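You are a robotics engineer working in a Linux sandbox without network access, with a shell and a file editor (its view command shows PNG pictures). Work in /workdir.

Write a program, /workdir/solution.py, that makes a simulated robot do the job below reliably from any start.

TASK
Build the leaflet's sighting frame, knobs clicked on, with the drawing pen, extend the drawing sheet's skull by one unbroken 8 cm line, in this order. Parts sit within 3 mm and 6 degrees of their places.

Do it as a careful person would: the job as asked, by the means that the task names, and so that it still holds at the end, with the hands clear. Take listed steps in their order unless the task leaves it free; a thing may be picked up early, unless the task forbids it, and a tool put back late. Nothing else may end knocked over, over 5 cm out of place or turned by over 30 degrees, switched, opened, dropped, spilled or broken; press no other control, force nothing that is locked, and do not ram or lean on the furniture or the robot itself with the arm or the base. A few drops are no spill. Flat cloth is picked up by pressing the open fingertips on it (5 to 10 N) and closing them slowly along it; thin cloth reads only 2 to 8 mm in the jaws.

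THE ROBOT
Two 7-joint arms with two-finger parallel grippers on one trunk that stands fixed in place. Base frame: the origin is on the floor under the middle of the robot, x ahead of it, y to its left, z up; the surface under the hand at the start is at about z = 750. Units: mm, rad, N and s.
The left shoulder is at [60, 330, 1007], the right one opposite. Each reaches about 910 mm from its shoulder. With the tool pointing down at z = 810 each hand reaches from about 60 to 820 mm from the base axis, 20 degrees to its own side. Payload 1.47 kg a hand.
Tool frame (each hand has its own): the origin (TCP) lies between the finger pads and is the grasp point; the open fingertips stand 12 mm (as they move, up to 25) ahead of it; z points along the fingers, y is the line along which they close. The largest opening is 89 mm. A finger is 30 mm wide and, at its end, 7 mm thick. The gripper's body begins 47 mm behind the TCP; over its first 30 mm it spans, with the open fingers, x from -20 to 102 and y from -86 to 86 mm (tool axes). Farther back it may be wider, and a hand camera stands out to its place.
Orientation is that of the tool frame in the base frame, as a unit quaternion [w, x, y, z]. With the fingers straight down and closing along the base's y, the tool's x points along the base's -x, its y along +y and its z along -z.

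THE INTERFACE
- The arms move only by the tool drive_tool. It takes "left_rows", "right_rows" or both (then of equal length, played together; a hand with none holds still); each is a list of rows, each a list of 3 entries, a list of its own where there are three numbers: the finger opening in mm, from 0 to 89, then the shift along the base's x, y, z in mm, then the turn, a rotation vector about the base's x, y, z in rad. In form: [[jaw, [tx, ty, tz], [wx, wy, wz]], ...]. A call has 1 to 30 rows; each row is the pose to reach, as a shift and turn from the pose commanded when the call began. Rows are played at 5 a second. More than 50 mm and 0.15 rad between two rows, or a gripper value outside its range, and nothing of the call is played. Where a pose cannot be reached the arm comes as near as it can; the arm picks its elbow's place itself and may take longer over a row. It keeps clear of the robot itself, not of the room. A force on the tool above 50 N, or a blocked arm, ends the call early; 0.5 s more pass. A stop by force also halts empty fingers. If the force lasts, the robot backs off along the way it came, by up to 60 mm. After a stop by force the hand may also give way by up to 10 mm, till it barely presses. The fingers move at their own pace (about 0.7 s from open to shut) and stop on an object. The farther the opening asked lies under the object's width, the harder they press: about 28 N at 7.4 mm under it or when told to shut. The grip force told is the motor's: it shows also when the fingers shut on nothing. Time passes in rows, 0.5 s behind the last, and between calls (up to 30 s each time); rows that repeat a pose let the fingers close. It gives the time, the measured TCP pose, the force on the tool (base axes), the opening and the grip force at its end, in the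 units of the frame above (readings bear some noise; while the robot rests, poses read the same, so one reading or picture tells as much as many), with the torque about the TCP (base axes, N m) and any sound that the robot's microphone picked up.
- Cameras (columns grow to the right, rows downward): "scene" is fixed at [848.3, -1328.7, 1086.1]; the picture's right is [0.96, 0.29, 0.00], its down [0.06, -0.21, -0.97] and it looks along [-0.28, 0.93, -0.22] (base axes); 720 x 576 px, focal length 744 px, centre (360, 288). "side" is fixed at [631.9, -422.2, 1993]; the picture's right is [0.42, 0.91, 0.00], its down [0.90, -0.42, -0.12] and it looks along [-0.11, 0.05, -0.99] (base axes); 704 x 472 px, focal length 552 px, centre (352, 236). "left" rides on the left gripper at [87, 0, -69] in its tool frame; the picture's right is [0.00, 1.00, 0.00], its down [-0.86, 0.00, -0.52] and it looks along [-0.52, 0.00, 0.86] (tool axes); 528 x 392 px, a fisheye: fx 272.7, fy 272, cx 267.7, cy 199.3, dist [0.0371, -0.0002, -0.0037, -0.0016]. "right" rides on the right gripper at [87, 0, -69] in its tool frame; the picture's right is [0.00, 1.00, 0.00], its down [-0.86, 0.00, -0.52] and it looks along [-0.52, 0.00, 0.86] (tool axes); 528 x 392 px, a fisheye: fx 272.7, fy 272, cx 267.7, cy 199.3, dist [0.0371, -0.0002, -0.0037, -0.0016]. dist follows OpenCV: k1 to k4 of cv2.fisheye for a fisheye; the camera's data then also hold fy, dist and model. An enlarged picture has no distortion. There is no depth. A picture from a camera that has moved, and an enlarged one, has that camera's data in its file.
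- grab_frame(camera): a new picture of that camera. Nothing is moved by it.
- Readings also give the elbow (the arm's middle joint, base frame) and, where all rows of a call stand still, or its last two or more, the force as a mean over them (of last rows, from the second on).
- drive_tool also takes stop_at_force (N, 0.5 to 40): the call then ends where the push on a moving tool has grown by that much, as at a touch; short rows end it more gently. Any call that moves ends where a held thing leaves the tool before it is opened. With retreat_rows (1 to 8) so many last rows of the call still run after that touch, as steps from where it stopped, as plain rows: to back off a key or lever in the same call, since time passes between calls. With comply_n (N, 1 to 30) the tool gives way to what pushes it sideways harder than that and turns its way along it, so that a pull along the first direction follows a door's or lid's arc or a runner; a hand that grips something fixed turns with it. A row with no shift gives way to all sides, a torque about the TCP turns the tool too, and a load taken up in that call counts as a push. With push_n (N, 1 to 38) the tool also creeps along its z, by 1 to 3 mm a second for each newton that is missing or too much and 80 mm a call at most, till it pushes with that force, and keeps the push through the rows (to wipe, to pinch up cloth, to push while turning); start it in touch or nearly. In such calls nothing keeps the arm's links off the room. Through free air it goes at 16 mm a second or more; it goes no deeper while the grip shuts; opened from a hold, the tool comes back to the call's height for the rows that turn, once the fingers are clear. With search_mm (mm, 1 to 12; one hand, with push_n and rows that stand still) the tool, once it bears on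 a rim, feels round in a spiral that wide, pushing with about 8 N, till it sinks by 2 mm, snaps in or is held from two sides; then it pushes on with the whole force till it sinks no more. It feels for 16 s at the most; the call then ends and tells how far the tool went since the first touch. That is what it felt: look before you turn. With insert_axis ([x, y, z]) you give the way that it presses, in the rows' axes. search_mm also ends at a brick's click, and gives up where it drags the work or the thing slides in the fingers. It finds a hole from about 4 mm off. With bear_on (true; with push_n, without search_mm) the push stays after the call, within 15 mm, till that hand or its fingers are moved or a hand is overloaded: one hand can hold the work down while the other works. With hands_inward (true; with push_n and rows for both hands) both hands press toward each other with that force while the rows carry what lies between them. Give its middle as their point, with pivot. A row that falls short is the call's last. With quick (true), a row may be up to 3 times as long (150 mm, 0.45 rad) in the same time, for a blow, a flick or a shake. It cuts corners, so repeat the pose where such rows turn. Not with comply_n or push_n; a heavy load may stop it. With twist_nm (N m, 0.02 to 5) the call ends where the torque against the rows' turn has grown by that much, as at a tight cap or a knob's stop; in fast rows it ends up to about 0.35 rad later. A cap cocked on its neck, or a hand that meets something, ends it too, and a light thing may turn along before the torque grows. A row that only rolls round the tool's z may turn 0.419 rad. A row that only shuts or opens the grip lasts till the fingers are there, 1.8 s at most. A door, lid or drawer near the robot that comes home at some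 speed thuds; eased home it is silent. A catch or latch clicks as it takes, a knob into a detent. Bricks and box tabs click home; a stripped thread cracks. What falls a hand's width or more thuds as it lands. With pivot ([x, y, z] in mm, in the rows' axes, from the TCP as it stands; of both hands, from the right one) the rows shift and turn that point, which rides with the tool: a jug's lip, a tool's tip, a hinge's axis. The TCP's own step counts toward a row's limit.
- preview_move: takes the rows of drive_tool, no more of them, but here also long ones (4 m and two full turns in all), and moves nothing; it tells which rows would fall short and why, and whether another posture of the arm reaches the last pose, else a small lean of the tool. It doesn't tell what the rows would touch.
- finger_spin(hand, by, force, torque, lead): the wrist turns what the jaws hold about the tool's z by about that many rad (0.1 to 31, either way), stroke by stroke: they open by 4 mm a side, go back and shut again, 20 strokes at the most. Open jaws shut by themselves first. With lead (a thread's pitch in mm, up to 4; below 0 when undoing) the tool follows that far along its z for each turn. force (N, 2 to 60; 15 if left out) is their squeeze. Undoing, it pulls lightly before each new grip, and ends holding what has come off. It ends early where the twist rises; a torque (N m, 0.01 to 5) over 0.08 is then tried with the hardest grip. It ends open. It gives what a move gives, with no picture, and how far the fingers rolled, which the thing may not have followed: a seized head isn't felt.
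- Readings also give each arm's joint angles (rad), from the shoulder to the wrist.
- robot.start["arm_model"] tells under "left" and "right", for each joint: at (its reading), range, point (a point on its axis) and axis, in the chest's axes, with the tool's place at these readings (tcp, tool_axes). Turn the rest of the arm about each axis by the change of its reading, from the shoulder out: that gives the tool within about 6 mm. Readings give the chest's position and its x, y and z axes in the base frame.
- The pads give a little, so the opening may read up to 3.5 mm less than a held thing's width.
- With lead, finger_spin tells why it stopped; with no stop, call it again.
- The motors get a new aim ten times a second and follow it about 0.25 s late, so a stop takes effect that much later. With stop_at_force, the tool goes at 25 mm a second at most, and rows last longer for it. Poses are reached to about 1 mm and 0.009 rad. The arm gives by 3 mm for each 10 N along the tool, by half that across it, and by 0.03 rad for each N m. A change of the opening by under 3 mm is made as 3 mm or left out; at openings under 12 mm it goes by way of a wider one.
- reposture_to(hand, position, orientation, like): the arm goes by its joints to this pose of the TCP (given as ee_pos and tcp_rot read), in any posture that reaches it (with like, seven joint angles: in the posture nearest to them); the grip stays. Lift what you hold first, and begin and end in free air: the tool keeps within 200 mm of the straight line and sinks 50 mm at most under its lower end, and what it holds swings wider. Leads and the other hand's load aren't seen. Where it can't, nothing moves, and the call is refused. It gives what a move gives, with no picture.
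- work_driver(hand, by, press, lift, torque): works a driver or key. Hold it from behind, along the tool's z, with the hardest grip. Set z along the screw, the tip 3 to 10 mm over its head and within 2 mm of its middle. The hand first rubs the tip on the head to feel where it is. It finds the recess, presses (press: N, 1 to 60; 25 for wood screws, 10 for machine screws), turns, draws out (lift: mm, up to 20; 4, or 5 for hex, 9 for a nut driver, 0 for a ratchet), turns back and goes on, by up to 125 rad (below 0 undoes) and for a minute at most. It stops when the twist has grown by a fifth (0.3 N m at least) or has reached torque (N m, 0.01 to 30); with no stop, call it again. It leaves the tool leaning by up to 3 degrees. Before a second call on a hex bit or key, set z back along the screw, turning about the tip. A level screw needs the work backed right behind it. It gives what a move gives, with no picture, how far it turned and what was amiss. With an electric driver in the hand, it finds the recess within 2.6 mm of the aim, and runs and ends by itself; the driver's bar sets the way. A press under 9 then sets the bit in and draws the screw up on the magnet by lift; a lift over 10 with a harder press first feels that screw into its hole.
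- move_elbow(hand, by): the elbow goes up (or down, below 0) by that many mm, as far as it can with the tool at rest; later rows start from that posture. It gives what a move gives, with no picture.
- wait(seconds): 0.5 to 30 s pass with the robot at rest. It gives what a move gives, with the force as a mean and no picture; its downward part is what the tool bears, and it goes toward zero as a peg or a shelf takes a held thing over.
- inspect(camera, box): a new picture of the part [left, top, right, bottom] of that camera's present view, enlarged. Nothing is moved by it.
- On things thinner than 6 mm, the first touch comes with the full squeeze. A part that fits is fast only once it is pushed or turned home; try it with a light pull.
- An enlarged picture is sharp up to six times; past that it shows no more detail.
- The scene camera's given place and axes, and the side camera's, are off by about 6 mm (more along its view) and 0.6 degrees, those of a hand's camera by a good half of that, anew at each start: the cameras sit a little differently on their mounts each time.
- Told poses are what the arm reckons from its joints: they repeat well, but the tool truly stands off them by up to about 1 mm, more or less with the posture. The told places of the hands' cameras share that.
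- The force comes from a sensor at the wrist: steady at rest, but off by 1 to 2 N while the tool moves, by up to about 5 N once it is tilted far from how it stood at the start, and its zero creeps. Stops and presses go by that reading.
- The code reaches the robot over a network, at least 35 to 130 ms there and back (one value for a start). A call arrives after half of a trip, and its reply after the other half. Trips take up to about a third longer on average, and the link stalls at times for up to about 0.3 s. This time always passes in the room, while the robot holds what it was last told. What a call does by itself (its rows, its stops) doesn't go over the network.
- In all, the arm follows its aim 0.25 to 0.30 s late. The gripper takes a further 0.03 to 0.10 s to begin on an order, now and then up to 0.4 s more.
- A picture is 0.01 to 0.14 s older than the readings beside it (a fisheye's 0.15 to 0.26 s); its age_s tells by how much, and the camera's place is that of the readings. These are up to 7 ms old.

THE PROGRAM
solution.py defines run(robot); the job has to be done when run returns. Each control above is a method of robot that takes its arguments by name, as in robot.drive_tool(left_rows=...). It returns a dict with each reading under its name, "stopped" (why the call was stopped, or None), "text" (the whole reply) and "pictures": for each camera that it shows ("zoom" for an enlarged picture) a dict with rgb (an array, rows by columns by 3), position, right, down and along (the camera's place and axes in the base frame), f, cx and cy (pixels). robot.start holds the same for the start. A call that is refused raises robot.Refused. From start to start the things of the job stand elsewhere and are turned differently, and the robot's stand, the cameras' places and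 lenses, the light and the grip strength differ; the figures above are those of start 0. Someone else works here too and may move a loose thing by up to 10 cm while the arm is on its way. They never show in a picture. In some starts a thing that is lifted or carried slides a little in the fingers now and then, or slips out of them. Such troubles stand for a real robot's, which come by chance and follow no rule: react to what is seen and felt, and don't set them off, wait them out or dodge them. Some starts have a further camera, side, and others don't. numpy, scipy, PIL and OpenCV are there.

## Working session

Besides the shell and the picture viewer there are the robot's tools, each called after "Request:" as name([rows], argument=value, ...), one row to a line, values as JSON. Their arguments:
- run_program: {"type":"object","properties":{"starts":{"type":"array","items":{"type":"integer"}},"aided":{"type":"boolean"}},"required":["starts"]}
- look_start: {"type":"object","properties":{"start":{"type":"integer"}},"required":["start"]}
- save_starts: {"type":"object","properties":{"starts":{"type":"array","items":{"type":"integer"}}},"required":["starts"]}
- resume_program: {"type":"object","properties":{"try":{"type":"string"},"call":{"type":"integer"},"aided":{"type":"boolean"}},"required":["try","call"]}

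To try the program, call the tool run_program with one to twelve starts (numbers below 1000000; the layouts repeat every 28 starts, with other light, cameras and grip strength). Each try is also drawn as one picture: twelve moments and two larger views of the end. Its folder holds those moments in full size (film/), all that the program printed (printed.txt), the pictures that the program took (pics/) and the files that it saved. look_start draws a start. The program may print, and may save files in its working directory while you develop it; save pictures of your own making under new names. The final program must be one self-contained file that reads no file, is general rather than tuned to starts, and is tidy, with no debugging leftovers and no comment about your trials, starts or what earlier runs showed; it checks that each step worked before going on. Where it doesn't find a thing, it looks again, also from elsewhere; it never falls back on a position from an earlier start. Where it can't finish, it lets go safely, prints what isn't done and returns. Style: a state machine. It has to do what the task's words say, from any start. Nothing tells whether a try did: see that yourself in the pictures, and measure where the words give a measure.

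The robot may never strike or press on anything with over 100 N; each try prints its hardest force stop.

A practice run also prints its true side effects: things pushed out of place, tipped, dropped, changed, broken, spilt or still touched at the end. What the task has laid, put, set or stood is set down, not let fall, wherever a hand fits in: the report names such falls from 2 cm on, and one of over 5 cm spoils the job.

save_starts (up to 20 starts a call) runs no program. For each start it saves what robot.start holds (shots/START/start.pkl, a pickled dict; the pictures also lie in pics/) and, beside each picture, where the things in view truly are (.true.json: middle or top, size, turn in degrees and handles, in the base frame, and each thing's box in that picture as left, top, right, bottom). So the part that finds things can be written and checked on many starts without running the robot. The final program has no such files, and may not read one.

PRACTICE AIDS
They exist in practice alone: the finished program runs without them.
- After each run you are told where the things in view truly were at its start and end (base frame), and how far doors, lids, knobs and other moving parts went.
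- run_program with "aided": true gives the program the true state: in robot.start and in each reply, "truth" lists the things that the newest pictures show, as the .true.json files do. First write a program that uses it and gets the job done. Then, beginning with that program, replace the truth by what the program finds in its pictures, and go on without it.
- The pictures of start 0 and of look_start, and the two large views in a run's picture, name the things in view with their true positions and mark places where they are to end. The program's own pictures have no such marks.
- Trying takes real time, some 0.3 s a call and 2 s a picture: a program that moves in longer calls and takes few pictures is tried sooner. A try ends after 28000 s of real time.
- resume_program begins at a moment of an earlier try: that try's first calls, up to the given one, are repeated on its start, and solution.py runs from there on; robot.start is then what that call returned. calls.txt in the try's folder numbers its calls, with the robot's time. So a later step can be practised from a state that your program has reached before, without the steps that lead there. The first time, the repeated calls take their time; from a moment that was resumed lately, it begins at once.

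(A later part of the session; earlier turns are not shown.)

```bash
cd /workdir && cp -r src old/src_034 && cat src/a_geometry.py src/b_shapes.py src/b_solids.py
```

```text
"""Builds the leaflet's sighting frame, then extends the skull sketch with the drawing pen.

Units are mm, rad, N and s.  A pose is a 4 x 4 matrix in the base frame unless its name or
comment says otherwise.  Everything is found with the two hand cameras: coarsely by colour and
pattern on a rectified view of the table, then finely by fitting the edges of the parts' shapes.
"""
import time
from dataclasses import dataclass, replace
from functools import cached_property
from itertools import product

import cv2
import numpy as np
from scipy.ndimage import gaussian_filter1d
from scipy.spatial.transform import Rotation

UP = np.array([0.0, 0.0, 1.0])


class Trouble(Exception):
    """A step did not work out."""


class Blocked(Trouble):
    """There is no free way for a hand; it has not moved."""


# ---------------------------------------------------------------------------- poses

def pose(shift=(0, 0, 0), turn=(0, 0, 0)):
    T = np.eye(4)
    T[:3, :3] = Rotation.from_rotvec(turn).as_matrix()
    T[:3, 3] = shift
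    return T


def flat(x, y, z, yaw=0.0):
    return pose((x, y, z), (0, 0, yaw))


def inverse(T):
    return np.linalg.inv(T)


def apply(T, points):
    return np.asarray(points, float) @ T[:3, :3].T + T[:3, 3]


def shifted(T, by):
    T = T.copy()
    T[:3, 3] += by
    return T


def raised(T, dz):
    return shifted(T, UP * dz)


def backed(T, distance):
    return T @ pose((0, 0, -distance))


def at_height(T, z):
    return raised(T, z - T[2, 3])


def turn_between(A, B):
    """The rotation vector, in base axes, that takes A's orientation to B's."""
    return Rotation.from_matrix(B[:3, :3] @ A[:3, :3].T).as_rotvec()


def yaw_of(T):
    return np.arctan2(T[1, 0], T[0, 0])


def levelled(T, z):
    return flat(*T[:2, 3], z, yaw_of(T))


def lean_of(T):
    return np.arccos(np.clip(T[2, 2], -1, 1))


def norm(v):
    return np.linalg.norm(v, axis=-1)


def unit(v):
    v = np.asarray(v, float)
    return v / np.maximum(norm(v), 1e-9)[..., None]


def wrap(angle, period=2 * np.pi):
    return (angle + period / 2) % period - period / 2


def hand_down(point, yaw=0.0, pitch=0.0, roll=0.0):
    """A tool pose whose fingers point down, with the camera looking toward `yaw`.

    A positive pitch leans the hand away from its camera's side, which lifts the camera.
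    """
    return flat(*point, yaw) @ pose(turn=(roll, 0, 0)) @ pose(turn=(0, np.pi + pitch, 0))


# ---------------------------------------------------------------------------- shapes

class Shape:
    """The edges that a thing shows to a camera, and the solids that hide what is behind it."""

    SPACING = 2.0

    def __init__(self, on_hand=False, vivid=False):
        self.on_hand = on_hand
        self.vivid = vivid          # whether, from afar, it stands out by its hue rather than its brightness
        self.marks, self.cones, self.boxes, self.drums = [], [], [], []

    def _mark(self, points, along, faces, dark=0.0, sharp=True):
        """Edge points between two faces; unless sharp, they show only as part of the outline."""
        columns = (points, along, dark, faces[0], faces[-1], sharp)
        self.marks.append(np.stack([np.broadcast_to(c, points.shape) for c in columns], 1))
        return self

    def line(self, a, b, faces=(0.0,), dark=0.0, spacing=SPACING):
        """A straight edge; `dark` points to its darker side where that is known."""
        a, b = np.array(a, float), np.array(b, float)
        n = max(2, int(norm(b - a) / spacing))
        return self._mark(a + (b - a) * ((np.arange(n) + 0.5) / n)[:, None], unit(b - a), faces, dark)

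    def hole(self, centre, radius, face=UP):
        """The rim of a round hole in a face."""
        out = np.roll(circle(max(16, int(5 * radius))), 1 + np.abs(face).argmax(), axis=1)
        return self._mark(centre + radius * out, np.cross(face, out), [face], -out)

    def block(self, low, high):
        self.boxes.append((low, high))
        return self

    def box(self, low, high, axes=(0, 1, 2), spacing=SPACING):
        """A block with its edges along the given axes."""
        corners, eye = np.array([low, high], float), np.eye(3)
        for k in axes:
            i, j = (k + 1) % 3, (k + 2) % 3
            for si, sj in ((0, 0), (0, 1), (1, 0), (1, 1)):
                ends = corners.copy()
                ends[:, i], ends[:, j] = corners[si, i], corners[sj, j]
                self.line(*ends, [eye[i] * (2 * si - 1), eye[j] * (2 * sj - 1)], spacing=spacing)
        return self.block(low, high)

    def dark_bar(self, low, high, axis, spacing):
        """The outline of a dark bar along an axis, too thin to hide anything."""
        bar = Shape().box(low, high, (axis,), spacing)
        for marks in bar.marks:
            faces = marks[0, 3:5]
            self._mark(marks[:, 0], marks[:, 1], faces, -faces.sum(0), sharp=False)
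        return self

    def turned(self, *profile):
        """A body turned about z, from its (radius, height) corners going up the outside."""
        corners = np.array(profile, float)
        normals = unit(np.diff(corners, axis=0) @ [[0, -1], [1, 0]])
        for (radius, z), pair in zip(corners[1:], zip(normals, normals[1:])):
            out = circle(max(16, int(5 * radius)))
            self._mark(radius * out + z * UP, np.cross(UP, out), [n[0] * out + n[1] * UP for n in pair],
                       sharp=pair[0] @ pair[1] < 0.75)
        for a, b, normal in zip(corners, corners[1:], normals):
            if normal[0] > 0.05:
                self.cones.append((a, b, normal))
                cuts = np.linspace(a, b, 2 + int(abs(a[0] - b[0])))
                self.drums += [(min(p[0], q[0]), p[1], q[1]) for p, q in zip(cuts, cuts[1:])]
        return self

    @property
    def points(self):
        return np.concatenate(self.marks)[:, 0]

    def edges(self, eye):
        """Points, directions and dark sides of the edges visible from `eye`."""
        marks = np.concatenate(self.marks)
        facing = np.einsum('nfi,ni->nf', marks[:, 3:5], unit(eye - marks[:, 0]))
        shown = (facing.max(1) > 0.02) & ((marks[:, 5, 0] > 0) | (facing.min(1) < 0))
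        found = [marks[shown | ~marks[:, 3].any(1), :3]]
        for a, b, normal in self.cones:
            cosine = (a[0] - normal[1] / normal[0] * (eye[2] - a[1])) / max(norm(eye[:2]), 1e-6)
            n = max(1, int(norm(b - a) / self.SPACING * 1.5))
            for side in (-1, 1) if abs(cosine) < 1 else ():
                angle = np.arctan2(eye[1], eye[0]) + side * np.arccos(cosine)
                axes = np.array([[np.cos(angle), np.sin(angle), 0], UP])
                points = (a + (b - a) * ((np.arange(n) + 0.5) / n)[:, None]) @ axes
                found.append(np.stack([points, 0 * points + unit(b - a) @ axes, 0 * points], 1))
        found = np.concatenate(found)
        found = found[~self.hides(found[:, 0], eye, slack=0.3)]
        return found[:, 0], found[:, 1], found[:, 2]

    def hides(self, points, eye, slack=0.0):
        """Which points have one of the solids, shrunk by `slack`, between them and the eye."""
        ray = eye - points
        ray = np.where(np.abs(ray) < 1e-9, 1e-9, ray)
        points = points + slack * unit(ray)
        hidden = np.zeros(points.shape[:-1], bool)
        for low, high in np.array(self.boxes, float):
            a, b = (low + slack - points) / ray, (high - slack - points) / ray
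            enter, leave = np.minimum(a, b).max(-1), np.maximum(a, b).min(-1)
            hidden |= (enter < leave) & (leave > 0) & (enter < 1)
        spot, level = points[..., :2], ray[..., :2]
        nearest = -np.sum(spot * level, -1) / np.sum(level ** 2, -1)
        for radius, z0, z1 in self.drums:
            a, b = (z0 - points[..., 2]) / ray[..., 2], (z1 - points[..., 2]) / ray[..., 2]
            first, last = np.maximum(np.minimum(a, b), 0), np.minimum(np.maximum(a, b), 1)
            gap = norm(spot + np.clip(nearest, first, last)[..., None] * level)
            hidden |= (first < last) & (gap < radius - slack)
        return hidden


def circle(count):
    angle = np.linspace(0, 2 * np.pi, count, endpoint=False)
    return np.column_stack([np.cos(angle), np.sin(angle), 0 * angle])


def fingertip(opening):
    """How far the fingertips stand ahead of the TCP; they swing on 55 mm links."""
    return np.sqrt(55 ** 2 - (opening / 2 - 9) ** 2) - 30.1


def finger_outline(opening):
    """The fingers' outline as the hand camera sees it, in the tool frame."""
    shape, h, tip = Shape(on_hand=True), opening / 2, fingertip(opening) - 1
    for a, b, dark in (((-14.6, h, tip - 30), (-14.6, h, tip - 4), (0, 1, 0)),
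                       ((-12, h, tip), (11, h, tip), (0, 0, -1)),
                       ((16, h + 6.93, tip - 14), (16, h + 6.93, tip - 4), (0, -1, 0)),
                       ((16, h + 2.5, tip - 1.2), (16, h + 6, tip - 1.2), (0, 0, -1))):
        for side in ((1, 1, 1), (1, -1, 1)):
            shape.line(np.multiply(a, side), np.multiply(b, side), dark=np.multiply(dark, side),
                       spacing=0.8)
    return shape


def finger_blocks(opening):
    """The fingers, their links and the palm in the tool frame, a little enlarged."""
    shape, h, tip = Shape(), opening / 2, fingertip(opening)
    for side in (-1, 1):
        for x, y0, y1, z1 in ((17.5, h - 0.8, h + 8, tip + 1), (12, h, h + 16, tip - 8),
                              (17, h + 5, h + 48, tip - 36), (17, 7, 60, -40)):
            ys = sorted((side * y0, side * y1))
            shape.block((-x, ys[0], -80), (x, ys[1], z1))
    return shape.block((-30, -55, -150), (33, 55, -44))


# ---------------------------------------------------------------------------- clearance
# A solid is a box given as a 4 x 4 matrix: its three half edges, then its middle.

FAR = 60.0


def solid(low, high):
    low, high = np.array(low, float), np.array(high, float)
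    return pose((low + high) / 2) @ np.diag([*np.abs(high - low) / 2, 1])


def upright(half_x, half_y, height):
    return solid((-half_x, -half_y, 0), (half_x, half_y, height))


def beam(a, b, half_thick, half_wide):
    """A box from point a to point b, whose width lies level."""
    a, b = np.array(a, float), np.array(b, float)
    side = unit(np.cross(b - a, UP) + 1e-6)
    T = pose((a + b) / 2)
    T[:3, :3] = np.column_stack([(b - a) / 2, half_wide * side, half_thick * unit(np.cross(b - a, side))])
    return T


def gaps(moving, fixed):
    """For each fixed solid, a lower bound of its distance from the moving ones, FAR at most."""
    moving, fixed = np.reshape(moving, (-1, 4, 4))[:, :3], np.reshape(fixed, (-1, 4, 4))[:, :3]
    between = moving[:, None, :, 3] - fixed[None, :, :, 3]
    spans = np.abs(moving[:, None, :, :3]).sum(-1) + np.abs(fixed[None, :, :, :3]).sum(-1)
    i, j = np.nonzero(np.all(np.abs(between) < spans + FAR, axis=-1))
    a, b = moving[i, :, :3].transpose(0, 2, 1), fixed[j, :, :3].transpose(0, 2, 1)
    axes = unit(np.concatenate([a, b, np.cross(a[:, :, None], b[:, None]).reshape(-1, 9, 3)], 1))
    reach = np.abs(axes @ np.concatenate([a, b], 1).transpose(0, 2, 1)).sum(-1)
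    apart = np.abs(axes @ between[i, j, :, None])[..., 0] - reach
    found = np.full(len(fixed), FAR)
    np.minimum.at(found, j, apart.max(1, initial=-FAR))
    return found


def hand_solids(opening):
    """The gripper, its camera and the last joint in the tool frame."""
    h, tip = opening / 2, fingertip(opening)
    found = [solid((-20, -50, -77), (29, 50, -47)), solid((-37, -50, -152), (37, 50, -77)),
             solid((-56, -17, -119), (-33, 17, -82)), solid((-50, -50, -260), (50, 50, -152)),
             beam((80.5, 0, -89), (102, 0, -77), 12.5, 14), beam((36, 0, -122), (82, 0, -92), 7, 14)]
    for side in (-1, 1):
        found += [solid((-16, side * h, tip - 40), (16, side * (h + 7.5), tip)),
                  solid((-12, side * h, tip - 40), (12, side * (h + 16), tip - 8)),
                  solid((-19, side * h, -80), (19, side * max(60, h + 42), tip - 37))]
    return np.array(found)
```

```bash
cd /workdir && cat src/c_fit.py src/d_parts.py
```

```text
# ---------------------------------------------------------------------------- pictures

def camera_pose(picture):
    T = np.eye(4)
    axes = np.column_stack([picture['right'], picture['down'], picture['along']])
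    T[:3, :3] = Rotation.from_matrix(axes).as_matrix()
    T[:3, 3] = picture['position']
    return T


def likeness(rgb, colour):
    """How well pixels match a colour, from 0 to 1; their brightness counts for less than their hue."""
    apart = np.log((rgb + 10) / np.add(colour, 10, dtype=np.float32))
    brighter = apart.mean(-1, keepdims=True)
    return np.exp(-0.5 * ((norm(apart - brighter) / 0.18) ** 2 + (brighter[..., 0] / 0.6) ** 2))


class Shot:
    """A picture with the pose of its camera, and of the hand and jaws that it rides on."""

    def __init__(self, picture, camera, tool, opening):
        self.picture, self.camera, self.tool, self.opening = picture, camera, tool, opening
        self.rgb = np.asarray(picture['rgb'], np.float32)
        self.size = np.array(self.rgb.shape[1::-1])
        self.eye = camera[:3, 3]

    @cached_property
    def smooth(self):
        return cv2.GaussianBlur(self.rgb, (0, 0), 0.7)

    @cached_property
    def hues(self):
        """The picture with its shadows and highlights toned down."""
        logs = np.log(self.smooth + 10)
        return 100 * (logs - 0.8 * logs.mean(2, keepdims=True))

    def scale(self, T):
        """How many pixels a millimetre takes at the pose T."""
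        return self.picture['f'] / norm(T[:3, 3] - self.eye)

    def project(self, points):
        lens = self.picture
        d = (np.asarray(points, float) - self.eye) @ self.camera[:3, :3]
        if lens.get('model') == 'fisheye':
            radius = np.maximum(norm(d[..., :2]), 1e-9)
            angle = np.arctan2(radius, d[..., 2])
            scale = angle * np.polyval([*lens['dist'][::-1], 1], angle ** 2) / radius
        else:
            scale = 1 / np.maximum(d[..., 2], 1e-3)
        focal = [lens['f'], lens.get('fy', lens['f'])]
        return d[..., :2] * scale[..., None] * focal + [lens['cx'] - 0.5, lens['cy'] - 0.5]

    def inside(self, pixels, margin=2):
        return np.all((pixels >= margin) & (pixels <= self.size - 1 - margin), axis=-1)

    def sample(self, pixels, image=None):
        grid = pixels.reshape(-1, pixels.shape[-2], 2).astype(np.float32)
        found = cv2.remap(self.rgb if image is None else image, grid[..., 0], grid[..., 1],
                          cv2.INTER_LINEAR, borderMode=cv2.BORDER_REPLICATE)
        return found.reshape(*pixels.shape[:-1], -1)

    def sees_pixels(self, pixels):
        """Which pixels are in the picture and show something other than the hand."""
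        mask = np.ones(self.rgb.shape[:2], np.float32)
        for low, high in finger_blocks(self.opening).boxes:
            corners = np.stack(np.meshgrid(*np.linspace(low, high, 4).T), -1).reshape(-1, 3)
            outline = np.clip(self.project(apply(self.tool, corners)), -9999, 9999).astype(np.int32)
            cv2.fillConvexPoly(mask, cv2.convexHull(outline), 0)
        return self.inside(pixels) & (self.sample(pixels, mask)[..., 0] > 0.99)

    def sees(self, points, others=()):
        """Which points are in the picture and hidden neither by the hand nor by `others`."""
        seen = self.inside(self.project(points))
        for T, shape in [(self.tool, finger_blocks(self.opening)), *others]:
            back = inverse(T)
            seen &= ~shape.hides(apply(back, points), apply(back, self.eye))
        return seen


# ---------------------------------------------------------------------------- edge fitting

class EdgeProfiles:
    """Brightness steps across a shape's expected edges, in a set of pictures."""

    SMOOTH = 1.0         # px
    WEAKEST = 1.6        # grey levels per px

    def __init__(self, views, T, frame, spread, others):
        rows = [self._locate(shot, shape, T, frame, others) for shot, shape in views]
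        self.count = sum(len(row[0]) for row in rows)
        self.in_view = np.mean([row[4] for row in rows])
        if self.count < 8:
            return
        self.slope = np.vstack([row[3] for row in rows])
        self.half = int(np.clip(3 * np.percentile(norm(self.slope * spread), 90), 8, 130))
        steps = np.vstack([self._steps(shot, shot.hues if shape.vivid and shot.scale(T) < 2.5 else shot.smooth, *row[:3])
                           for (shot, shape), row in zip(views, rows) if len(row[0])])
        self._find_peaks(steps)

    @staticmethod
    def _locate(shot, shape, T, frame, others):
        """Pixels, normals, polarity and pose derivative of the edge points in view, and their share."""
        points, along, dark = shape.edges(apply(inverse(T), shot.eye))
        points, along, dark = apply(T, points), along @ T[:3, :3].T, dark @ T[:3, :3].T
        pixels = shot.project(points)
        tangent = shot.project(points + 0.05 * along) - pixels
        scale = shot.picture['f'] / norm(points - shot.eye)
        seen = shot.inside(pixels, 6) if shape.on_hand else shot.sees(points, others)
        keep = seen & (norm(tangent) > 0.01 * scale)
        points, pixels, dark = points[keep], pixels[keep], dark[keep]
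        normal = unit(tangent[keep]) @ [[0, 1], [-1, 0]]

        def across(step):
            return np.sum((shot.project(points + 0.01 * step) - pixels) * normal, axis=1) * 100

        axes = frame[:3, :3].T
        slope = [across(axis) for axis in axes]
        slope += [100 * across(np.cross(axis, points - frame[:3, 3]) / 100) for axis in axes]
        return pixels, normal, np.sign(across(dark)), np.column_stack(slope), seen.sum() / max(1, len(seen))

    def _steps(self, shot, image, pixels, normal, polarity):
        offsets = np.arange(-self.half, self.half + 1)
        line = pixels[:, None] + normal[:, None] * offsets[:, None]
        tangent = (normal @ [[0, -1], [1, 0]])[:, None]
        colours = np.mean([shot.sample(line + k * tangent, image) for k in (-3, -1.5, 0, 1.5, 3)], 0)
        change = gaussian_filter1d(colours, self.SMOOTH, axis=1, order=1)
        steps = norm(change) / np.sqrt(3)
        steps[change.sum(2) * polarity[:, None] > 0] = 0
        return steps * shot.inside(line)

    def _find_peaks(self, steps):
        """For every place on every profile: where the nearest step is, and how clear."""
        left, mid, right = steps[:, :-2], steps[:, 1:-1], steps[:, 2:]
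        rival = cv2.dilate(steps.astype(np.float32), np.ones((1, 9)))[:, 1:-1]
        peak = (mid > left) & (mid >= right) & (mid > self.WEAKEST) & (mid > 0.5 * rival)
        index = np.arange(mid.shape[1])
        exact = index + 0.5 * (left - right) / np.minimum(left - 2 * mid + right, -1e-6)
        before = np.maximum.accumulate(np.where(peak, index, -999), axis=1)
        after = np.minimum.accumulate(np.where(peak, index, 999)[:, ::-1], axis=1)[:, ::-1]
        nearest = np.where(index - before < after - index, before, after)
        none = np.abs(nearest) == 999
        nearest[none] = 0
        self.offset = np.take_along_axis(exact, nearest, 1) - (self.half - 1)
        height = np.take_along_axis(mid, nearest, 1)
        self.clarity = np.where(none, 0, height / (height + 2.0))

    def match(self, moves, width):
        """Target offsets and their weights, for each of several trial moves of the shape."""
        expected = moves @ self.slope.T
        column = np.clip(np.rint(expected).astype(int) + self.half - 1, 0, 2 * self.half - 2)
        row = np.arange(self.count)
        target = self.offset[row, column]
        return target, self.clarity[row, column] * np.exp(-0.5 * ((target - expected) / width) ** 2)

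    def solve(self, spread, prior, so_far):
        """The best move within `spread`, and its support from 0 to 1."""
        def merit(moves, width):
            support = self.match(moves, width)[1].mean(1)
            return support - 0.004 * np.sum(((moves + so_far) / prior) ** 2, axis=1)

        moves = np.random.default_rng(0).normal(size=(2500, 6)) * spread * 1.2
        moves[0] = 0
        width = max(2.0, self.half / 16)
        moves = moves[np.r_[0, np.argsort(-merit(moves, width))[:40]]]
        trust = min(1.0, 60 / self.count)
        for width in np.geomspace(1.5 * width, 1.2, 12):
            target, weight = self.match(moves, width)
            weight *= trust * 2 / width ** 2
            system = np.einsum('mn,ni,nj->mij', weight, self.slope, self.slope, optimize=True)
            system += np.diag(prior ** -2.0)
            pull = (weight * target) @ self.slope - so_far / prior ** 2
            moves = np.linalg.solve(system, pull[..., None])[..., 0]
        best = np.argmax(merit(moves, 1.5))
        support = self.match(moves[best:best + 1], 1.5)[1].mean()
        return moves[best], support


@dataclass
class Fit:
    pose: np.ndarray
    support: float
    in_view: float
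    tone: float = 1.0               # how well the colour matches

    @property
    def evidence(self):
        """The support, discounted where much of the shape is hidden or its colour is wrong."""
        return self.support * min(1.0, self.in_view / 0.7) * min(1.0, 0.3 + self.tone)


def fit_shape(views, guess, prior, frame=None, others=()):
    """Fit a shape's pose to pictures of it.

    `views` lists (shot, shape).  `prior` is how far the guess may be off along and about the axes
    of `frame` (the guess's own by default).  `others` lists (pose, shape) of things in the way.
    """
    frame = guess if frame is None else frame
    prior = np.maximum(np.asarray(prior, float), 1e-5)
    total, found = np.zeros(6), Fit(guess, 0.0, 0.0)
    for share in (1.0, 0.25, 0.05):
        profiles = EdgeProfiles(views, found.pose, frame, prior * share, others)
        if profiles.count < 8:
            return Fit(guess, 0.0, 0.0)
        move, support = profiles.solve(prior * share, prior, total)
        total += move
        found = Fit(frame @ pose(move[:3], move[3:]) @ inverse(frame) @ found.pose, support, profiles.in_view)
    return found


# ---------------------------------------------------------------------------- the kit
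# Each thing's frame has its origin in the middle of its underside.

TABLE_Z, TABLE_FRONT = 750.0, 270.0      # the front edge is no farther out than this
SHEET_Z = TABLE_Z + 0.3
POST_X, POST_Y, ROD_Y = 80.0, 48.0, -52.0
BEECH, BRASS, RED, STEEL = (180, 138, 93), (135, 102, 35), (180, 62, 53), (66, 63, 62)
GLASS, GREEN = (90, 88, 82), (50, 58, 47)


def plate_shape(half_x, half_y, height):
    return Shape().box((-half_x, -half_y, 0), (half_x, half_y, height), spacing=4)


def base_shape():
    shape = plate_shape(99.8, 74.8, 22)
    corners = 9.4 * np.array([(1, 1, 0), (-1, 1, 0), (-1, -1, 0), (1, -1, 0)])
    for x in (-POST_X, POST_X):
        middle = np.array([x, POST_Y, 22])
        for a, b in zip(corners, np.roll(corners, 1, axis=0)):
            shape.line(middle + a, middle + b, [UP], dark=-unit(a + b), spacing=1.2)
    return shape.hole((0, ROD_Y, 22), 5.3)


def leaflet_shape():
    shape = Shape()
    for x in (-210, 210):
        shape.line((x, -96, 2), (x, 96, 2), spacing=5).line((x, -96, 2), (x, 38, 265), spacing=5)
    return shape.line((-210, -96, 2), (210, -96, 2), spacing=8).line((-210, 38, 265), (210, 38, 265), spacing=8)


def post_shape():
    """Two flanges with a groove between them on either side, flared at the top, and a pin."""
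    shape = Shape().box((-9, -9, 0), (9, 9, 142.4), axes=(2,), spacing=4)
    for sx, sy in ((1, 1), (1, -1), (-1, 1), (-1, -1)):
        front, side = (sx, 0, 0), (0, sy, 0)
        for a, b, faces, spacing in (((9, 9, 0), (9, 2.4, 0), [front], 0.7), ((9, 9, 0), (0, 9, 0), [side], 0.9),
                                     ((9, 2.4, 0), (9, 2.4, 130), [front], 8),
                                     ((9, 9, 142.4), (0, 9, 142.4), [UP], 1.2),
                                     ((9, 3.8, 142.4), (0, 3.8, 142.4), [UP], 1.2),
                                     ((9, 9, 142.4), (9, 3.8, 142.4), [UP], 1)):
            shape.line(np.multiply(a, (sx, sy, 1)), np.multiply(b, (sx, sy, 1)), faces, spacing=spacing)
    return shape.turned((4, 143), (4, 159.8), (2.2, 163.7), (0, 163.7))


def bottom_rail_shape():
    shape = Shape().box((-69.7, -6.9, 0.3), (69.7, 6.9, 19.2), spacing=3)
    return shape.box((-75, -2, 1.3), (-70, 2, 18.7), spacing=1).box((70, -2, 1.3), (75, 2, 18.7), spacing=1)


def pane_shape():
    """A clear plate with a grid of dark bars in it."""
    shape = Shape().box((-74.7, -2, 0), (74.7, 2, 104), spacing=6)
    shape.boxes = []
    for x in np.arange(-65, 66, 26):
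        shape.dark_bar((x - 0.5, -2.1, 0), (x + 0.5, 2.1, 104), 2, 8)
        shape.dark_bar((x - 0.5, -2.1, 103.9), (x + 0.5, 2.1, 104), 1, 0.8)
    for z in np.arange(13, 92, 26):
        shape.dark_bar((-70, -2.1, z - 0.5), (70, 2.1, z + 0.5), 0, 8)
    return shape


def pane_top_shape():
    """What is clear to see of the pane edge on: its top, with the ends of the bars."""
    shape = Shape().box((-74.6, -2, 102.9), (74.6, 2, 103), axes=(0, 1), spacing=4)
    for x in np.arange(-65, 66, 26):
        shape.dark_bar((x - 0.5, -2.1, 103.9), (x + 0.5, 2.1, 104), 1, 0.6)
    return shape


def top_rail_shape():
    shape = Shape().box((-94.8, -9.9, 0), (94.8, 9.9, 10), spacing=3)
    return shape.hole((-POST_X, 0, 10), 4.75).hole((POST_X, 0, 10), 4.75)


def knob_shape():
    shape = Shape(vivid=True).hole((0, 0, 0), 4.4, -UP)
    return shape.turned((0, 0), (7, 0), (7, 3), (9.5, 7), (10, 12), (8.5, 17), (4, 20), (0, 20))


def rod_shape():
    return Shape().turned((0, 0), (3.6, 0), (5, 1.6), (5, 71.4), (3.6, 73), (0, 73))


def sleeve_shape():
    shape = Shape().turned((0, 0), (8.9, 0), (8.9, 39.3), (8.2, 40), (0, 40))
    return shape.hole((0, 0, 40), 5.9).hole((0, 0, 0), 5.9, -UP)


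def peep_shape():
    shape = Shape().turned((0, 0), (8.95, 0), (8.95, 19), (6.3, 21.5)).hole((0, 0, 0), 5.7, -UP)
    out = circle(60)[:, [0, 2, 1]]
    out = out[out[:, 2] > -0.8]
    for side in (-1, 1):
        shape._mark((0, 2 * side, 34) + 14.5 * out, np.cross((0, 1, 0), out), [(0, side, 0), out])
        shape.hole((0, 2 * side, 34), 4.4, np.array([0, side, 0]))
    return shape.block((-10, -2, 22), (10, 2, 44)).block((-14, -2, 28), (14, 2, 38))


def pen_shape():
    """The pen as if it stood on its tip, with the cap on its back end."""
    return Shape().turned((0, 0), (0.4, 0), (2.1, 5.5), (3.8, 13.5), (5.1, 31.5), (5.8, 60), (5.95, 102),
                          (6.4, 102.2), (6.55, 144.5), (5, 146.5), (0, 146.5))


@dataclass(eq=False)
class Thing:
    name: str
    shape: Shape
    solids: list
    pose: np.ndarray = None
    colour: tuple = None

    def lattice(self, steps):
        """Points in each of its solids, at these shares of their half edges."""
        return np.concatenate([apply(box, list(product(steps, repeat=3))) for box in self.solids])


@dataclass(eq=False)
class Part(Thing):
    width: float = 0.0              # between the jaws while it stands
    grips: list = ()                # tool poses in its frame while it stands, the best first
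    turns: int = 2                  # in how many turns about z it looks the same
    flips: bool = False             # whether it looks the same upside down
    rests: list = ()                # how it is turned when it lies on a level top
    leans: list = ()                # and when it stands or is propped up
    rights: float = 0.0             # from how many degrees of tilt it rights itself
    holds: list = ()                # where on its long axis it can be taken while it lies
    slot: tuple = ()                # where it comes on the board
    seat: tuple = ()                # where it goes on the base
    entry: float = 0.0              # how far over its seat it first meets the frame
    mates: list = ()                # the parts that guide it there
    fall: float = 0.0               # how far over its seat the hand has to let go
    peek: float = 0.0               # how far to its side the hand goes to see it
    edge_on: Shape = None           # what is seen of it from right above, if less than its shape
    tint: tuple = None              # for parts that may stand beside the board
    last_seen: np.ndarray = None    # where to look first while its pose is unknown
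    done: bool = False

    @property
    def height(self):
        return max(box[2, 3] + box[2, 2] for box in self.solids)

    @property
    def middle(self):
        return UP * self.height / 2

    @property
    def size(self):
        """How far it reaches from its middle."""
        return max(norm(np.abs(box[:3, 3] - self.middle) + np.diag(box)[:3]) for box in self.solids)


ROUND = 16
STANDING = np.eye(4)


def tipped(tilts, spin=0.0):
    """A part spun about its z axis, then tipped over by each of the tilts, in degrees."""
    return [pose(turn=(0, np.radians(tilt), 0)) @ pose(turn=UP * np.radians(spin)) for tilt in tilts]


def rolled(rolls, slope=0.0):
    """A part rolled about its x axis by each of the angles, with that axis sloping; in degrees."""
    return [pose(turn=(0, np.radians(slope), 0)) @ pose(turn=(np.radians(roll), 0, 0)) for roll in rolls]


def grips_at(z, yaws=(0.0,), pitches=(0.0, 0.25, -0.25, 0.45), x=0.0):
    return [hand_down((x, 0, z), yaw, pitch) for pitch in pitches for yaw in yaws]


def knob_grips():
    """The bulb sits just behind the fingertips; in tight places, near a corner of the pads."""
    ways = ((0, 0, 8), (0, 8, 8), (0, -8, 8), (0.3, -8, 6.3), (-0.3, 8, 6.3), (0.55, -10, 6.3), (-0.55, 10, 6.3))
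    return [hand_down((0, 0, 11), 0.0, pitch) @ pose((-aside, 0, behind - fingertip(20)))
            for pitch, aside, behind in ways]


def kit():
    """The frame's parts in the leaflet's order."""
    posts = [Part('post', post_shape(), [upright(9, 9, 142), upright(4, 4, 164)], colour=BEECH, width=18,
                  grips=grips_at(125, (0.0, np.pi / 2)), rests=[*tipped((90,)), *tipped((90,), 90)],
                  leans=[*tipped((0, 20, 50, 78, 102, 130, 160)), *tipped((78, 102), 90)],
                  holds=[(0, 0, z) for z in (100, 70, 130, 40)], slot=(x, 80, 4), seat=(side * POST_X, POST_Y, 4),
                  entry=18) for x, side in ((130, -1), (55, 1))]
    rail = dict(colour=BEECH, flips=True, rests=rolled((90, 0)), mates=posts,
                leans=[*rolled((45,)), *(T for slope in (12, 35, 60) for T in rolled((0, 90), slope))])
    bottom_rail = Part('bottom rail', bottom_rail_shape(), [upright(75, 7, 19.5)], width=14,
                       grips=[hand_down((-42, 0, 36), 0.0, 0.27)], holds=[(x, 0, 10) for x in (0, 25, -25, 50, -50)],
                       slot=(-90, -55, 18), seat=(0, POST_Y, 22), entry=146, fall=10, **rail)
    pane = Part('grid pane', pane_shape(), [upright(75, 2, 104)], colour=GLASS, width=4, grips=grips_at(102, x=15),
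                flips=True, leans=[*rolled((90, 76, 58, 38, 18, 0)), *rolled((90, 0), 12), *rolled((0,), 90)],
                holds=[(15, 0, 92), (50, 0, 92), (-50, 0, 92), (63, 0, 52), (-63, 0, 52)], slot=(-85, 80, 4),
                seat=(0, POST_Y, 42), entry=126, mates=posts, peek=50, edge_on=pane_top_shape())
    top_rail = Part('top rail', top_rail_shape(), [upright(95, 10, 10)], width=20,
                    grips=[*grips_at(24), hand_down((0, 0, 26.5))], holds=[(x, 0, 5) for x in (0, 25, -25, 55, -55)],
                    slot=(-80, 10, 25), seat=(0, POST_Y, 146), entry=22, **rail)
    knobs = [Part('knob', knob_shape(), [upright(10, 10, 20)], colour=BRASS, width=20, grips=knob_grips(), turns=ROUND,
                  rests=tipped((84,)), leans=tipped((0, 107, 146, 180)), rights=18, holds=[(0, 0, 11)], slot=(x, -60, 18),
                  seat=(post.seat[0], POST_Y, 156), entry=12, mates=[post], tint=(-0.7, 1.7, -1.0))
             for x, post in zip((80, 140), posts)]
    rod = Part('sight rod', rod_shape(), [upright(5, 5, 73)], colour=BRASS, width=10, grips=grips_at(70), turns=ROUND,
               flips=True, rests=tipped((90,)), leans=tipped((0, 20, 45, 70)), holds=[(0, 0, z) for z in (52, 36, 66)],
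               slot=(70, 15, 4), seat=(0, ROD_Y, 4), entry=18)
    sleeve = Part('sight sleeve', sleeve_shape(), [upright(9, 9, 40)], colour=RED, width=18, grips=grips_at(42),
                  turns=ROUND, flips=True, rests=tipped((90,)), leans=tipped((0, 30, 60)),
                  holds=[(0, 0, z) for z in (28, 20, 36)], slot=(135, 15, 18), seat=(0, ROD_Y, 22), entry=55,
                  mates=[rod], tint=(1.0, -1.7, 0.7))
    peep = Part('peep sight', peep_shape(), [upright(9, 9, 20), solid((-15, -2, 21), (15, 2, 48))], colour=STEEL,
                width=4, grips=grips_at(50, pitches=(0.0, -0.25, 0.25, 0.45)), rests=tipped((102,), 90), leans=[*tipped((0, 70, 135), 90), *tipped((80,))],
                holds=[(0, 0, 8), (0, 0, 2)], slot=(20, -75, 18), seat=(0, ROD_Y, 62), entry=15, mates=[rod])
    return [*posts, bottom_rail, pane, top_rail, *knobs, rod, sleeve, peep]


def drawing_pen():
    return Part('drawing pen', pen_shape(), [upright(6, 6, 146)], colour=GREEN, turns=ROUND, rests=tipped((90,)),
                leans=tipped((78, 102)), holds=[(0, 0, 84)])


def board_solids():
    """The board, with the pegs and supports that its parts come on."""
    pegs = [flat(x, y, 18) @ upright(4, 4, 11) for x, y in ((80, -60), (140, -60), (135, 15), (20, -75))]
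    return [upright(180, 115, 18), *pegs, *(flat(x, 10, 18) @ upright(4, 18, 7) for x in (-125, -35))]
```

```bash
cd /workdir && cat src/e_search.py src/f_arm.py
```

```text
# ---------------------------------------------------------------------------- coarse search

class TopView:
    """A picture laid out on level planes round a point of the table."""

    def __init__(self, shot, centre, reach, cell):
        self.shot, self.cell = shot, cell
        self.half = int(reach / cell) + 1
        steps = np.arange(-self.half, self.half + 1) * cell
        self.grid = np.stack(np.meshgrid(centre[0] + steps, centre[1] + steps), -1)

    def colours(self, z):
        """The colours on the plane at height z, and where it is in view."""
        points = np.dstack([self.grid, np.full(self.grid.shape[:2], z)])
        pixels = self.shot.project(points)
        return self.shot.sample(pixels), self.shot.sees_pixels(pixels)


class OutlineSearch(TopView):
    """Slides a thing's outline, and its colour if it has one, over a picture, up to `reach` from a point."""

    DIRECTIONS = 12

    def __init__(self, shot, thing, centre, reach, cell):
        super().__init__(shot, centre, reach + 1.3 * max(norm(thing.shape.points)) + 8 * cell, cell)
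        self.thing, self.centre, self.steps = thing, centre, int(reach / cell)
        self.core = thing.lattice((-0.45, 0.45)) if thing.colour else np.zeros((0, 3))
        self.planes = {}

    def plane(self, z):
        """For each direction, how clearly the colour changes that way and not across it; last, its likeness."""
        if z not in self.planes:
            colours, seen = self.colours(z)
            logs = cv2.GaussianBlur(np.log(colours + 10), (0, 0), 1.2)
            dx, dy = (np.gradient(logs, axis=k) for k in (1, 0))
            xx, xy, yy = (dx * dx).sum(2), (dx * dy).sum(2), (dy * dy).sum(2)
            change = np.array([np.sqrt(np.abs(x * x * xx + 2 * x * y * xy + y * y * yy))
                               for x, y, _ in circle(2 * self.DIRECTIONS)[:self.DIRECTIONS].tolist()])
            change = np.maximum(change - np.roll(change, self.DIRECTIONS // 2, axis=0), 0)
            layers = [*change / (change + 0.05), likeness(colours, self.thing.colour or STEEL)]
            self.planes[z] = np.where(seen, layers, np.float32(0.2))
        return self.planes[z]

    def scores(self, T, rows, columns):
        """How well the picture shows the thing when its pose T is shifted by these many cells."""
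        eye = self.shot.eye - self.cell * np.array([columns.mean(), rows.mean(), 0])
        points, along, _ = self.thing.shape.edges(apply(inverse(T), eye))
        pick = slice(None, None, max(1, len(points) // 60))
        across = np.cross(along[pick] @ T[:3, :3].T, apply(T, points[pick]) - eye)
        layers = np.rint(np.arctan2(across[:, 1], across[:, 0]) / np.pi * self.DIRECTIONS).astype(int)
        layers = [*layers % self.DIRECTIONS, *[-1] * len(self.core)]
        points = apply(T, np.vstack([points[pick], self.core]))
        ray, levels = points - eye, np.round(points[:, 2] / 4) * 4
        spots = points + ray * ((levels - points[:, 2]) / ray[:, 2])[:, None]
        firsts = np.rint((spots - self.centre)[:, :2] / self.cell).astype(int) + self.half + (columns[0], rows[0])
        cuts = [self.plane(z)[k, j:j + len(rows), i:i + len(columns)] for z, k, (i, j) in zip(levels, layers, firsts)]
        outline, core = cuts[:len(across)], cuts[len(across):]
        match = sum(outline, np.zeros((len(rows), len(columns)))) / max(1, len(outline))
        return match * (np.sqrt(sum(core) / len(core)) if core else 1)

    def best(self, rest, yaws, count, tiles=1):
        """The best poses, with their scores, for a shape that rests as in `rest` on the centre's level.

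        A tall shape looks different across the picture and needs more than one tile.
        """
        poses = [flat(*self.centre, yaw) @ rest for yaw in yaws]
        bands = np.array_split(np.arange(-self.steps, self.steps + 1), tiles)
        scores = np.array([np.block([[self.scores(T, rows, columns) for columns in bands] for rows in bands])
                           for T in poses])
        top = scores.max(0)
        peaks = np.argwhere(top == cv2.dilate(top, np.ones((9, 9))))
        return [(top[j, i], shifted(poses[scores[:, j, i].argmax()], [*(np.array([i, j]) - self.steps) * self.cell, 0]))
                for j, i in peaks[np.argsort(-top[tuple(peaks.T)])[:count]]]


def search_colour(shot, tint, size, around, reach, count=4):
    """Points near `around`, at its height, where a spot under `size` wide stands out in a tint.

    `tint` weighs the logarithms of red, green and blue.
    """
    view = TopView(shot, around, reach, 1.5)
    colours, seen = view.colours(around[2])
    spot = cv2.GaussianBlur(np.log(colours + 10) @ np.float32(tint), (0, 0), 2.5)
    r = int(size / 2 / view.cell)
    spot = seen * (spot - cv2.dilate(spot, cv2.circle(np.zeros((2 * r + 1,) * 2, np.uint8), (r, r), r, 1)))
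    peaks = np.argwhere((spot == cv2.dilate(spot, np.ones((r, r)))) & (spot > 0.18))
    peaks = peaks[np.argsort(-spot[tuple(peaks.T)])[:count]]
    return [np.r_[view.grid[j, i], around[2]] for j, i in peaks]


class InkView(TopView):
    """A top view of the drawing sheet: where there is paper, and how dark the lines on it are."""

    def __init__(self, shot, centre, reach, others):
        super().__init__(shot, centre, reach, 0.4)
        colours, seen = self.colours(SHEET_Z)
        coarse = np.dstack([self.grid, np.full(seen.shape, SHEET_Z)])[::4, ::4]
        free = cv2.resize(shot.sees(coarse, others).astype(np.uint8), seen.shape, interpolation=cv2.INTER_NEAREST)
        seen = cv2.erode(free & seen, disc(15), borderValue=0) > 0
        blank = cv2.medianBlur(colours.astype(np.uint8), 31).astype(np.float32)
        grey = blank.mean(2)
        white = (blank[..., 0] < 1.4 * blank[..., 2]) & (grey > 0.5 * np.percentile(grey, 95))
        self.paper = seen & (cv2.erode(white.astype(np.uint8), disc(15)) > 0)
        self.no_paper = seen & ~self.paper
        self.ink = self.paper * (1 - cv2.GaussianBlur(colours.mean(2), (0, 0), 1.0) / np.maximum(grey, 1))

    def at(self, image, points):
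        """The values of one of the view's images at points of the sheet; 0 outside the view."""
        cells = ((points[..., :2] - self.grid[0, 0]) / self.cell).astype(np.float32)
        return cv2.remap(image.astype(np.float32), cells, None, cv2.INTER_LINEAR)

    def sketch(self):
        """The points of the largest drawing in view."""
        grain = np.median(np.abs(self.ink[self.paper])) if self.paper.any() else 0
        labels = cv2.connectedComponents((self.ink > max(0.03, 6 * grain)).astype(np.uint8))[1]
        lines = ((np.bincount(labels.ravel()) > 25)[labels] & (labels > 0)).astype(np.uint8)
        labels = cv2.connectedComponents(cv2.dilate(lines, disc(15)))[1] * lines
        sizes = np.bincount(labels[labels > 0], minlength=2)
        points = self.grid[labels == max(1, sizes.argmax())]
        return np.column_stack([points, np.full(len(points), SHEET_Z)])

    def shows_all(self, sketch):
        """Whether there is paper in view all round a sketch, so that none of it can be hidden."""
        return len(sketch) > 500 and self.at(self.paper, sketch[::10, None] + 5 * circle(8)).min() > 0.5

    def shows_line(self, start, end):
        """Whether the ink runs without a gap between two points; None if too much is hidden."""
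        band = strip(start, end, 7, 5)
        in_view = self.at(self.paper, band).min(1) > 0.5
        return bool(np.all(self.at(self.ink, band).max(1)[in_view] > 0.1)) if in_view.mean() > 0.9 else None


def strip(start, end, spare, half_width):
    """A grid of points along a line, row by row across it, but for `spare` mm at either end."""
    along = unit(end - start)
    middle = start + np.arange(spare, norm(end - start) - spare, 0.3)[:, None] * along
    return middle[:, None] + np.arange(-half_width, half_width, 0.2)[:, None] * np.cross(UP, along)


def loose_end(sketch):
    """The point where a stroke of a sketch ends in the open, and its heading there."""
    def openness(point):
        near = (sketch - point)[norm(sketch - point) < 18, :2]
        return norm(near.mean(0)) - 3 * np.sqrt(np.linalg.eigvalsh(np.cov(near.T, bias=True))[0])

    end = max(sketch[::2], key=openness)
    return end, unit(end - sketch[norm(sketch - end) < 12].mean(0))


def disc(radius):
    return cv2.getStructuringElement(cv2.MORPH_ELLIPSE, (2 * radius + 1,) * 2)


# ---------------------------------------------------------------------------- arms

class ArmModel:
    """Kinematics of one arm, for postures with the elbow up and the third joint at zero."""

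    FREE = [0, 1, 3, 4, 5, 6]
    STRAIGHT_ELBOW = 0.4

    def __init__(self, start, side):
        told = start['arm_model'][side]
        chest = np.eye(4)
        chest[:3, :3], chest[:3, 3] = np.transpose(start['chest axes']), start['chest position']
        self.rest, self.limits = np.array(told['at']), np.array(told['range'])
        self.points = apply(chest, told['point'])
        self.axes = unit(np.array(told['axis']) @ chest[:3, :3].T)
        turn = Rotation.from_matrix(np.transpose(told['tool_axes'])).as_rotvec()
        self.tool = chest @ pose(told['tcp'], turn)

    def forward(self, joints):
        """The tool's pose, and a point on each joint's axis with its direction."""
        turns = Rotation.from_rotvec(self.axes * (joints - self.rest)[:, None]).as_matrix()
        T, step, points, axes = np.eye(4), np.eye(4), [], []
        for turn, point, axis in zip(turns, self.points, self.axes):
            points.append(apply(T, point))
            axes.append(T[:3, :3] @ axis)
            step[:3, :3], step[:3, 3] = turn, point - turn @ point
            T = T @ step
        return T @ self.tool, np.array(points), np.array(axes)

    def solve(self, T):
        """Joint angles for a tool pose, or None where it is out of reach."""
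        out = T[:3, 3] - self.points[0]
        joints = np.array([self.axes[0, 2] * np.arctan2(out[1], out[0]), 0.2, 0, 1.6, 0, 1.3, 0])
        now, _, axes = self.forward(joints)
        joints[6] = turn_between(now, T) @ axes[6]
        for _ in range(25):
            now, points, axes = self.forward(joints)
            miss = np.r_[(T[:3, 3] - now[:3, 3]) / 300, turn_between(now, T)]
            if np.abs(miss).max() < 1e-3:
                joints[6] = wrap(joints[6])
                return joints if self.margin(joints) > 0 else None
            slope = np.vstack([np.cross(axes, now[:3, 3] - points).T / 300, axes.T])[:, self.FREE]
            step = np.linalg.solve(slope.T @ slope + 1e-3 * np.eye(6), slope.T @ miss)
            joints[self.FREE] += step * min(1.0, 0.5 / np.abs(step).max())
        return None

    def solids(self, joints, opening):
        """The hand, wrist and forearm in a posture."""
        T, points, _ = self.forward(joints)
        return [*T @ hand_solids(opening), beam(points[3], points[4], 55, 60), beam(points[4], points[6], 55, 60)]

    def margin(self, joints):
        """How far, in rad, a posture is from joint limits and from a straight elbow or wrist."""
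        return min((joints - self.limits[:, 0]).min(), (self.limits[:, 1] - joints).min(),
                   joints[3] - self.STRAIGHT_ELBOW - 0.2, joints[5] - 0.1)


class Arm:
    """One arm with its gripper and hand camera."""

    def __init__(self, robot, side):
        self.robot, self.side = robot, side
        self.model = ArmModel(robot.start, side)
        self.reply = robot.start
        self.aim = self.tool
        self.jaw = self.opening
        self.lens = robot.start['pictures'][side]
        self.told_mount = inverse(self.model.tool) @ camera_pose(self.lens)
        self.mount = self.told_mount
        self.settled = True
        self.sounds = ''
        self.part = None            # what the jaws hold
        self.held = None            # its pose in the tool frame

    def _read(self, name):
        return np.array(self.reply[f'{self.side}_{name}'], float)

    @property
    def tool(self):
        w, x, y, z = self._read('tcp_rot')
        return pose(self._read('ee_pos'), Rotation.from_quat([x, y, z, w]).as_rotvec())

    @property
    def joints(self):
        return self._read('joint angles')

    @property
    def force(self):
        return self._read('contact_force')

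    @property
    def opening(self):
        return float(self._read('gripper_width'))

    @property
    def shoulder(self):
        return self.model.points[0]

    def load(self):
        """The solids that the hand carries, in the tool frame."""
        return [self.held @ box for box in self.part.solids] if self.part else []

    def hang(self):
        """How far under the TCP the load may hang once it has slid and swung."""
        return norm(corners(self.part, self.held)).max() + 30 if self.part else 1.0

    def solids(self):
        """The arm and its load where they are."""
        return [*self.model.solids(self.joints, self.opening), *(self.tool @ box for box in self.load())]

    def screens(self):
        """What the held part hides from the camera."""
        return [(self.tool @ self.held, self.part.shape)] if self.part else []

    def _call(self, control, aim, **arguments):
        """Run a control; returns why it was stopped, or None."""
        self.reply = getattr(self.robot, control)(**arguments)
        self.settled = False
        self.sounds += self.reply.get('heard') or ''
        stopped = self.reply['stopped']
        self.aim = self.tool if stopped or aim is None else aim
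        if self.part and self.opening < 1.5:
            raise Trouble(f'the {self.part.name} slipped out of the fingers')
        return stopped

    def follow(self, poses, **options):
        """Drive through the poses, one to a row."""
        rows = [[float(self.jaw), (T[:3, 3] - self.aim[:3, 3]).tolist(),
                 turn_between(self.aim, T).tolist()] for T in poses]
        aim = None if 'push_n' in options or 'comply_n' in options else poses[-1]
        return self._call('drive_tool', aim, **{f'{self.side}_rows': rows}, **options)

    def move(self, T, step=30.0, **options):
        """Go straight to a pose, at `step` mm to a row or as near to that as one call allows."""
        shift, turn = T[:3, 3] - self.aim[:3, 3], turn_between(self.aim, T)
        n = int(np.clip(np.ceil(max(norm(shift) / step, norm(turn) / 0.1)), 1, 30))
        start = self.aim
        return self.follow([pose(start[:3, 3] + shift * k / n, turn * k / n) @ shifted(start, -start[:3, 3])
                            for k in range(1, n + 1)], **options)

    def go(self, T, **options):
        """Like move, but with no call where the hand is there already."""
        return self.move(T, **options) if norm((T - self.aim)[:3, 3]) > 1 else None

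    def swing(self, start, end):
        """Follow the tool's way from one posture to another, in legs that each end in its posture."""
        postures = np.linspace(start, end, 200)
        poses = [self.model.forward(joints)[0] for joints in postures]
        rows = np.cumsum([max(norm((b - a)[:3, 3]) / 36, norm(turn_between(a, b)) / 0.11)
                          for a, b in zip(poses, poses[1:])])
        marks = 1 + np.flatnonzero(np.diff(rows.astype(int), append=-1))
        for leg in np.array_split(marks, 1 + len(marks) // 10):
            stopped = self.follow([poses[k] for k in leg]) or self.reposture(postures[leg[-1]])
            if stopped:
                return stopped
        return None

    def reposture(self, joints):
        """Bring the elbow back to where the posture has it, with the tool in its place."""
        if np.abs(self.joints - joints).max() < 0.15:
            return None
        x, y, z, w = Rotation.from_matrix(self.aim[:3, :3]).as_quat().tolist()
        try:
            return self._call('reposture_to', self.aim, hand=self.side, position=self.aim[:3, 3].tolist(),
                              orientation=[w, x, y, z], like=joints.tolist())
        except self.robot.Refused:
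            return None

    def set_jaw(self, opening):
        self.jaw = opening
        return self.follow([self.aim] * 2)

    def rest(self):
        """Let the arm come to rest; the force is then read as a mean."""
        return self._call('wait', self.aim, seconds=0.5)

    def _shot(self, picture):
        tool = camera_pose(picture) @ inverse(self.told_mount)
        return Shot(picture, tool @ self.mount, tool, self.opening)

    def _settle(self):
        if not self.settled:
            time.sleep(0.35)
            self.settled = True

    def look(self):
        self._settle()
        return self._shot(self.robot.grab_frame(camera=self.side)['pictures'][self.side])

    def zoom(self, points, margin=10.0):
        """An enlarged picture of these points with `margin` mm round them; None if out of view."""
        view = Shot(self.lens, self.tool @ self.mount, self.tool, self.opening)
        points = np.atleast_2d(points)
        pixels = view.project(points)
        spare = (margin * self.lens['f'] / norm(points - view.eye))[:, None]
        low = np.maximum((pixels - spare).min(0), 0)
        high = np.minimum((pixels + spare).max(0), view.size)
        if np.any(high - low < 4):
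            return None
        half = np.minimum(max(44, (high - low).max() / 2), view.size / 2)
        middle = np.clip((low + high) / 2, half, view.size - half)
        self._settle()
        box = np.rint(np.r_[middle - half, middle + half]).astype(int).tolist()
        return self._shot(self.robot.inspect(camera=self.side, box=box)['pictures']['zoom'])

    def calibrate(self):
        """Find how the camera sits on the hand from its view of the open fingers."""
        outline, views = finger_outline(self.opening), []
        for side in (-1, 1):
            finger = [(x, side * (self.opening / 2 + 3), z) for x, z in ((16, 11), (-15, -18))]
            shot = self.zoom(apply(self.tool, finger), 8)
            views.append((Shot(shot.picture, self.told_mount, np.eye(4), shot.opening), outline))
        found = fit_shape(views, np.eye(4), [5, 5, 5, 0.012, 0.012, 0.012], frame=self.told_mount)
        if found.support < 0.7:
            return False
        self.mount = inverse(found.pose) @ self.told_mount
        return True
```

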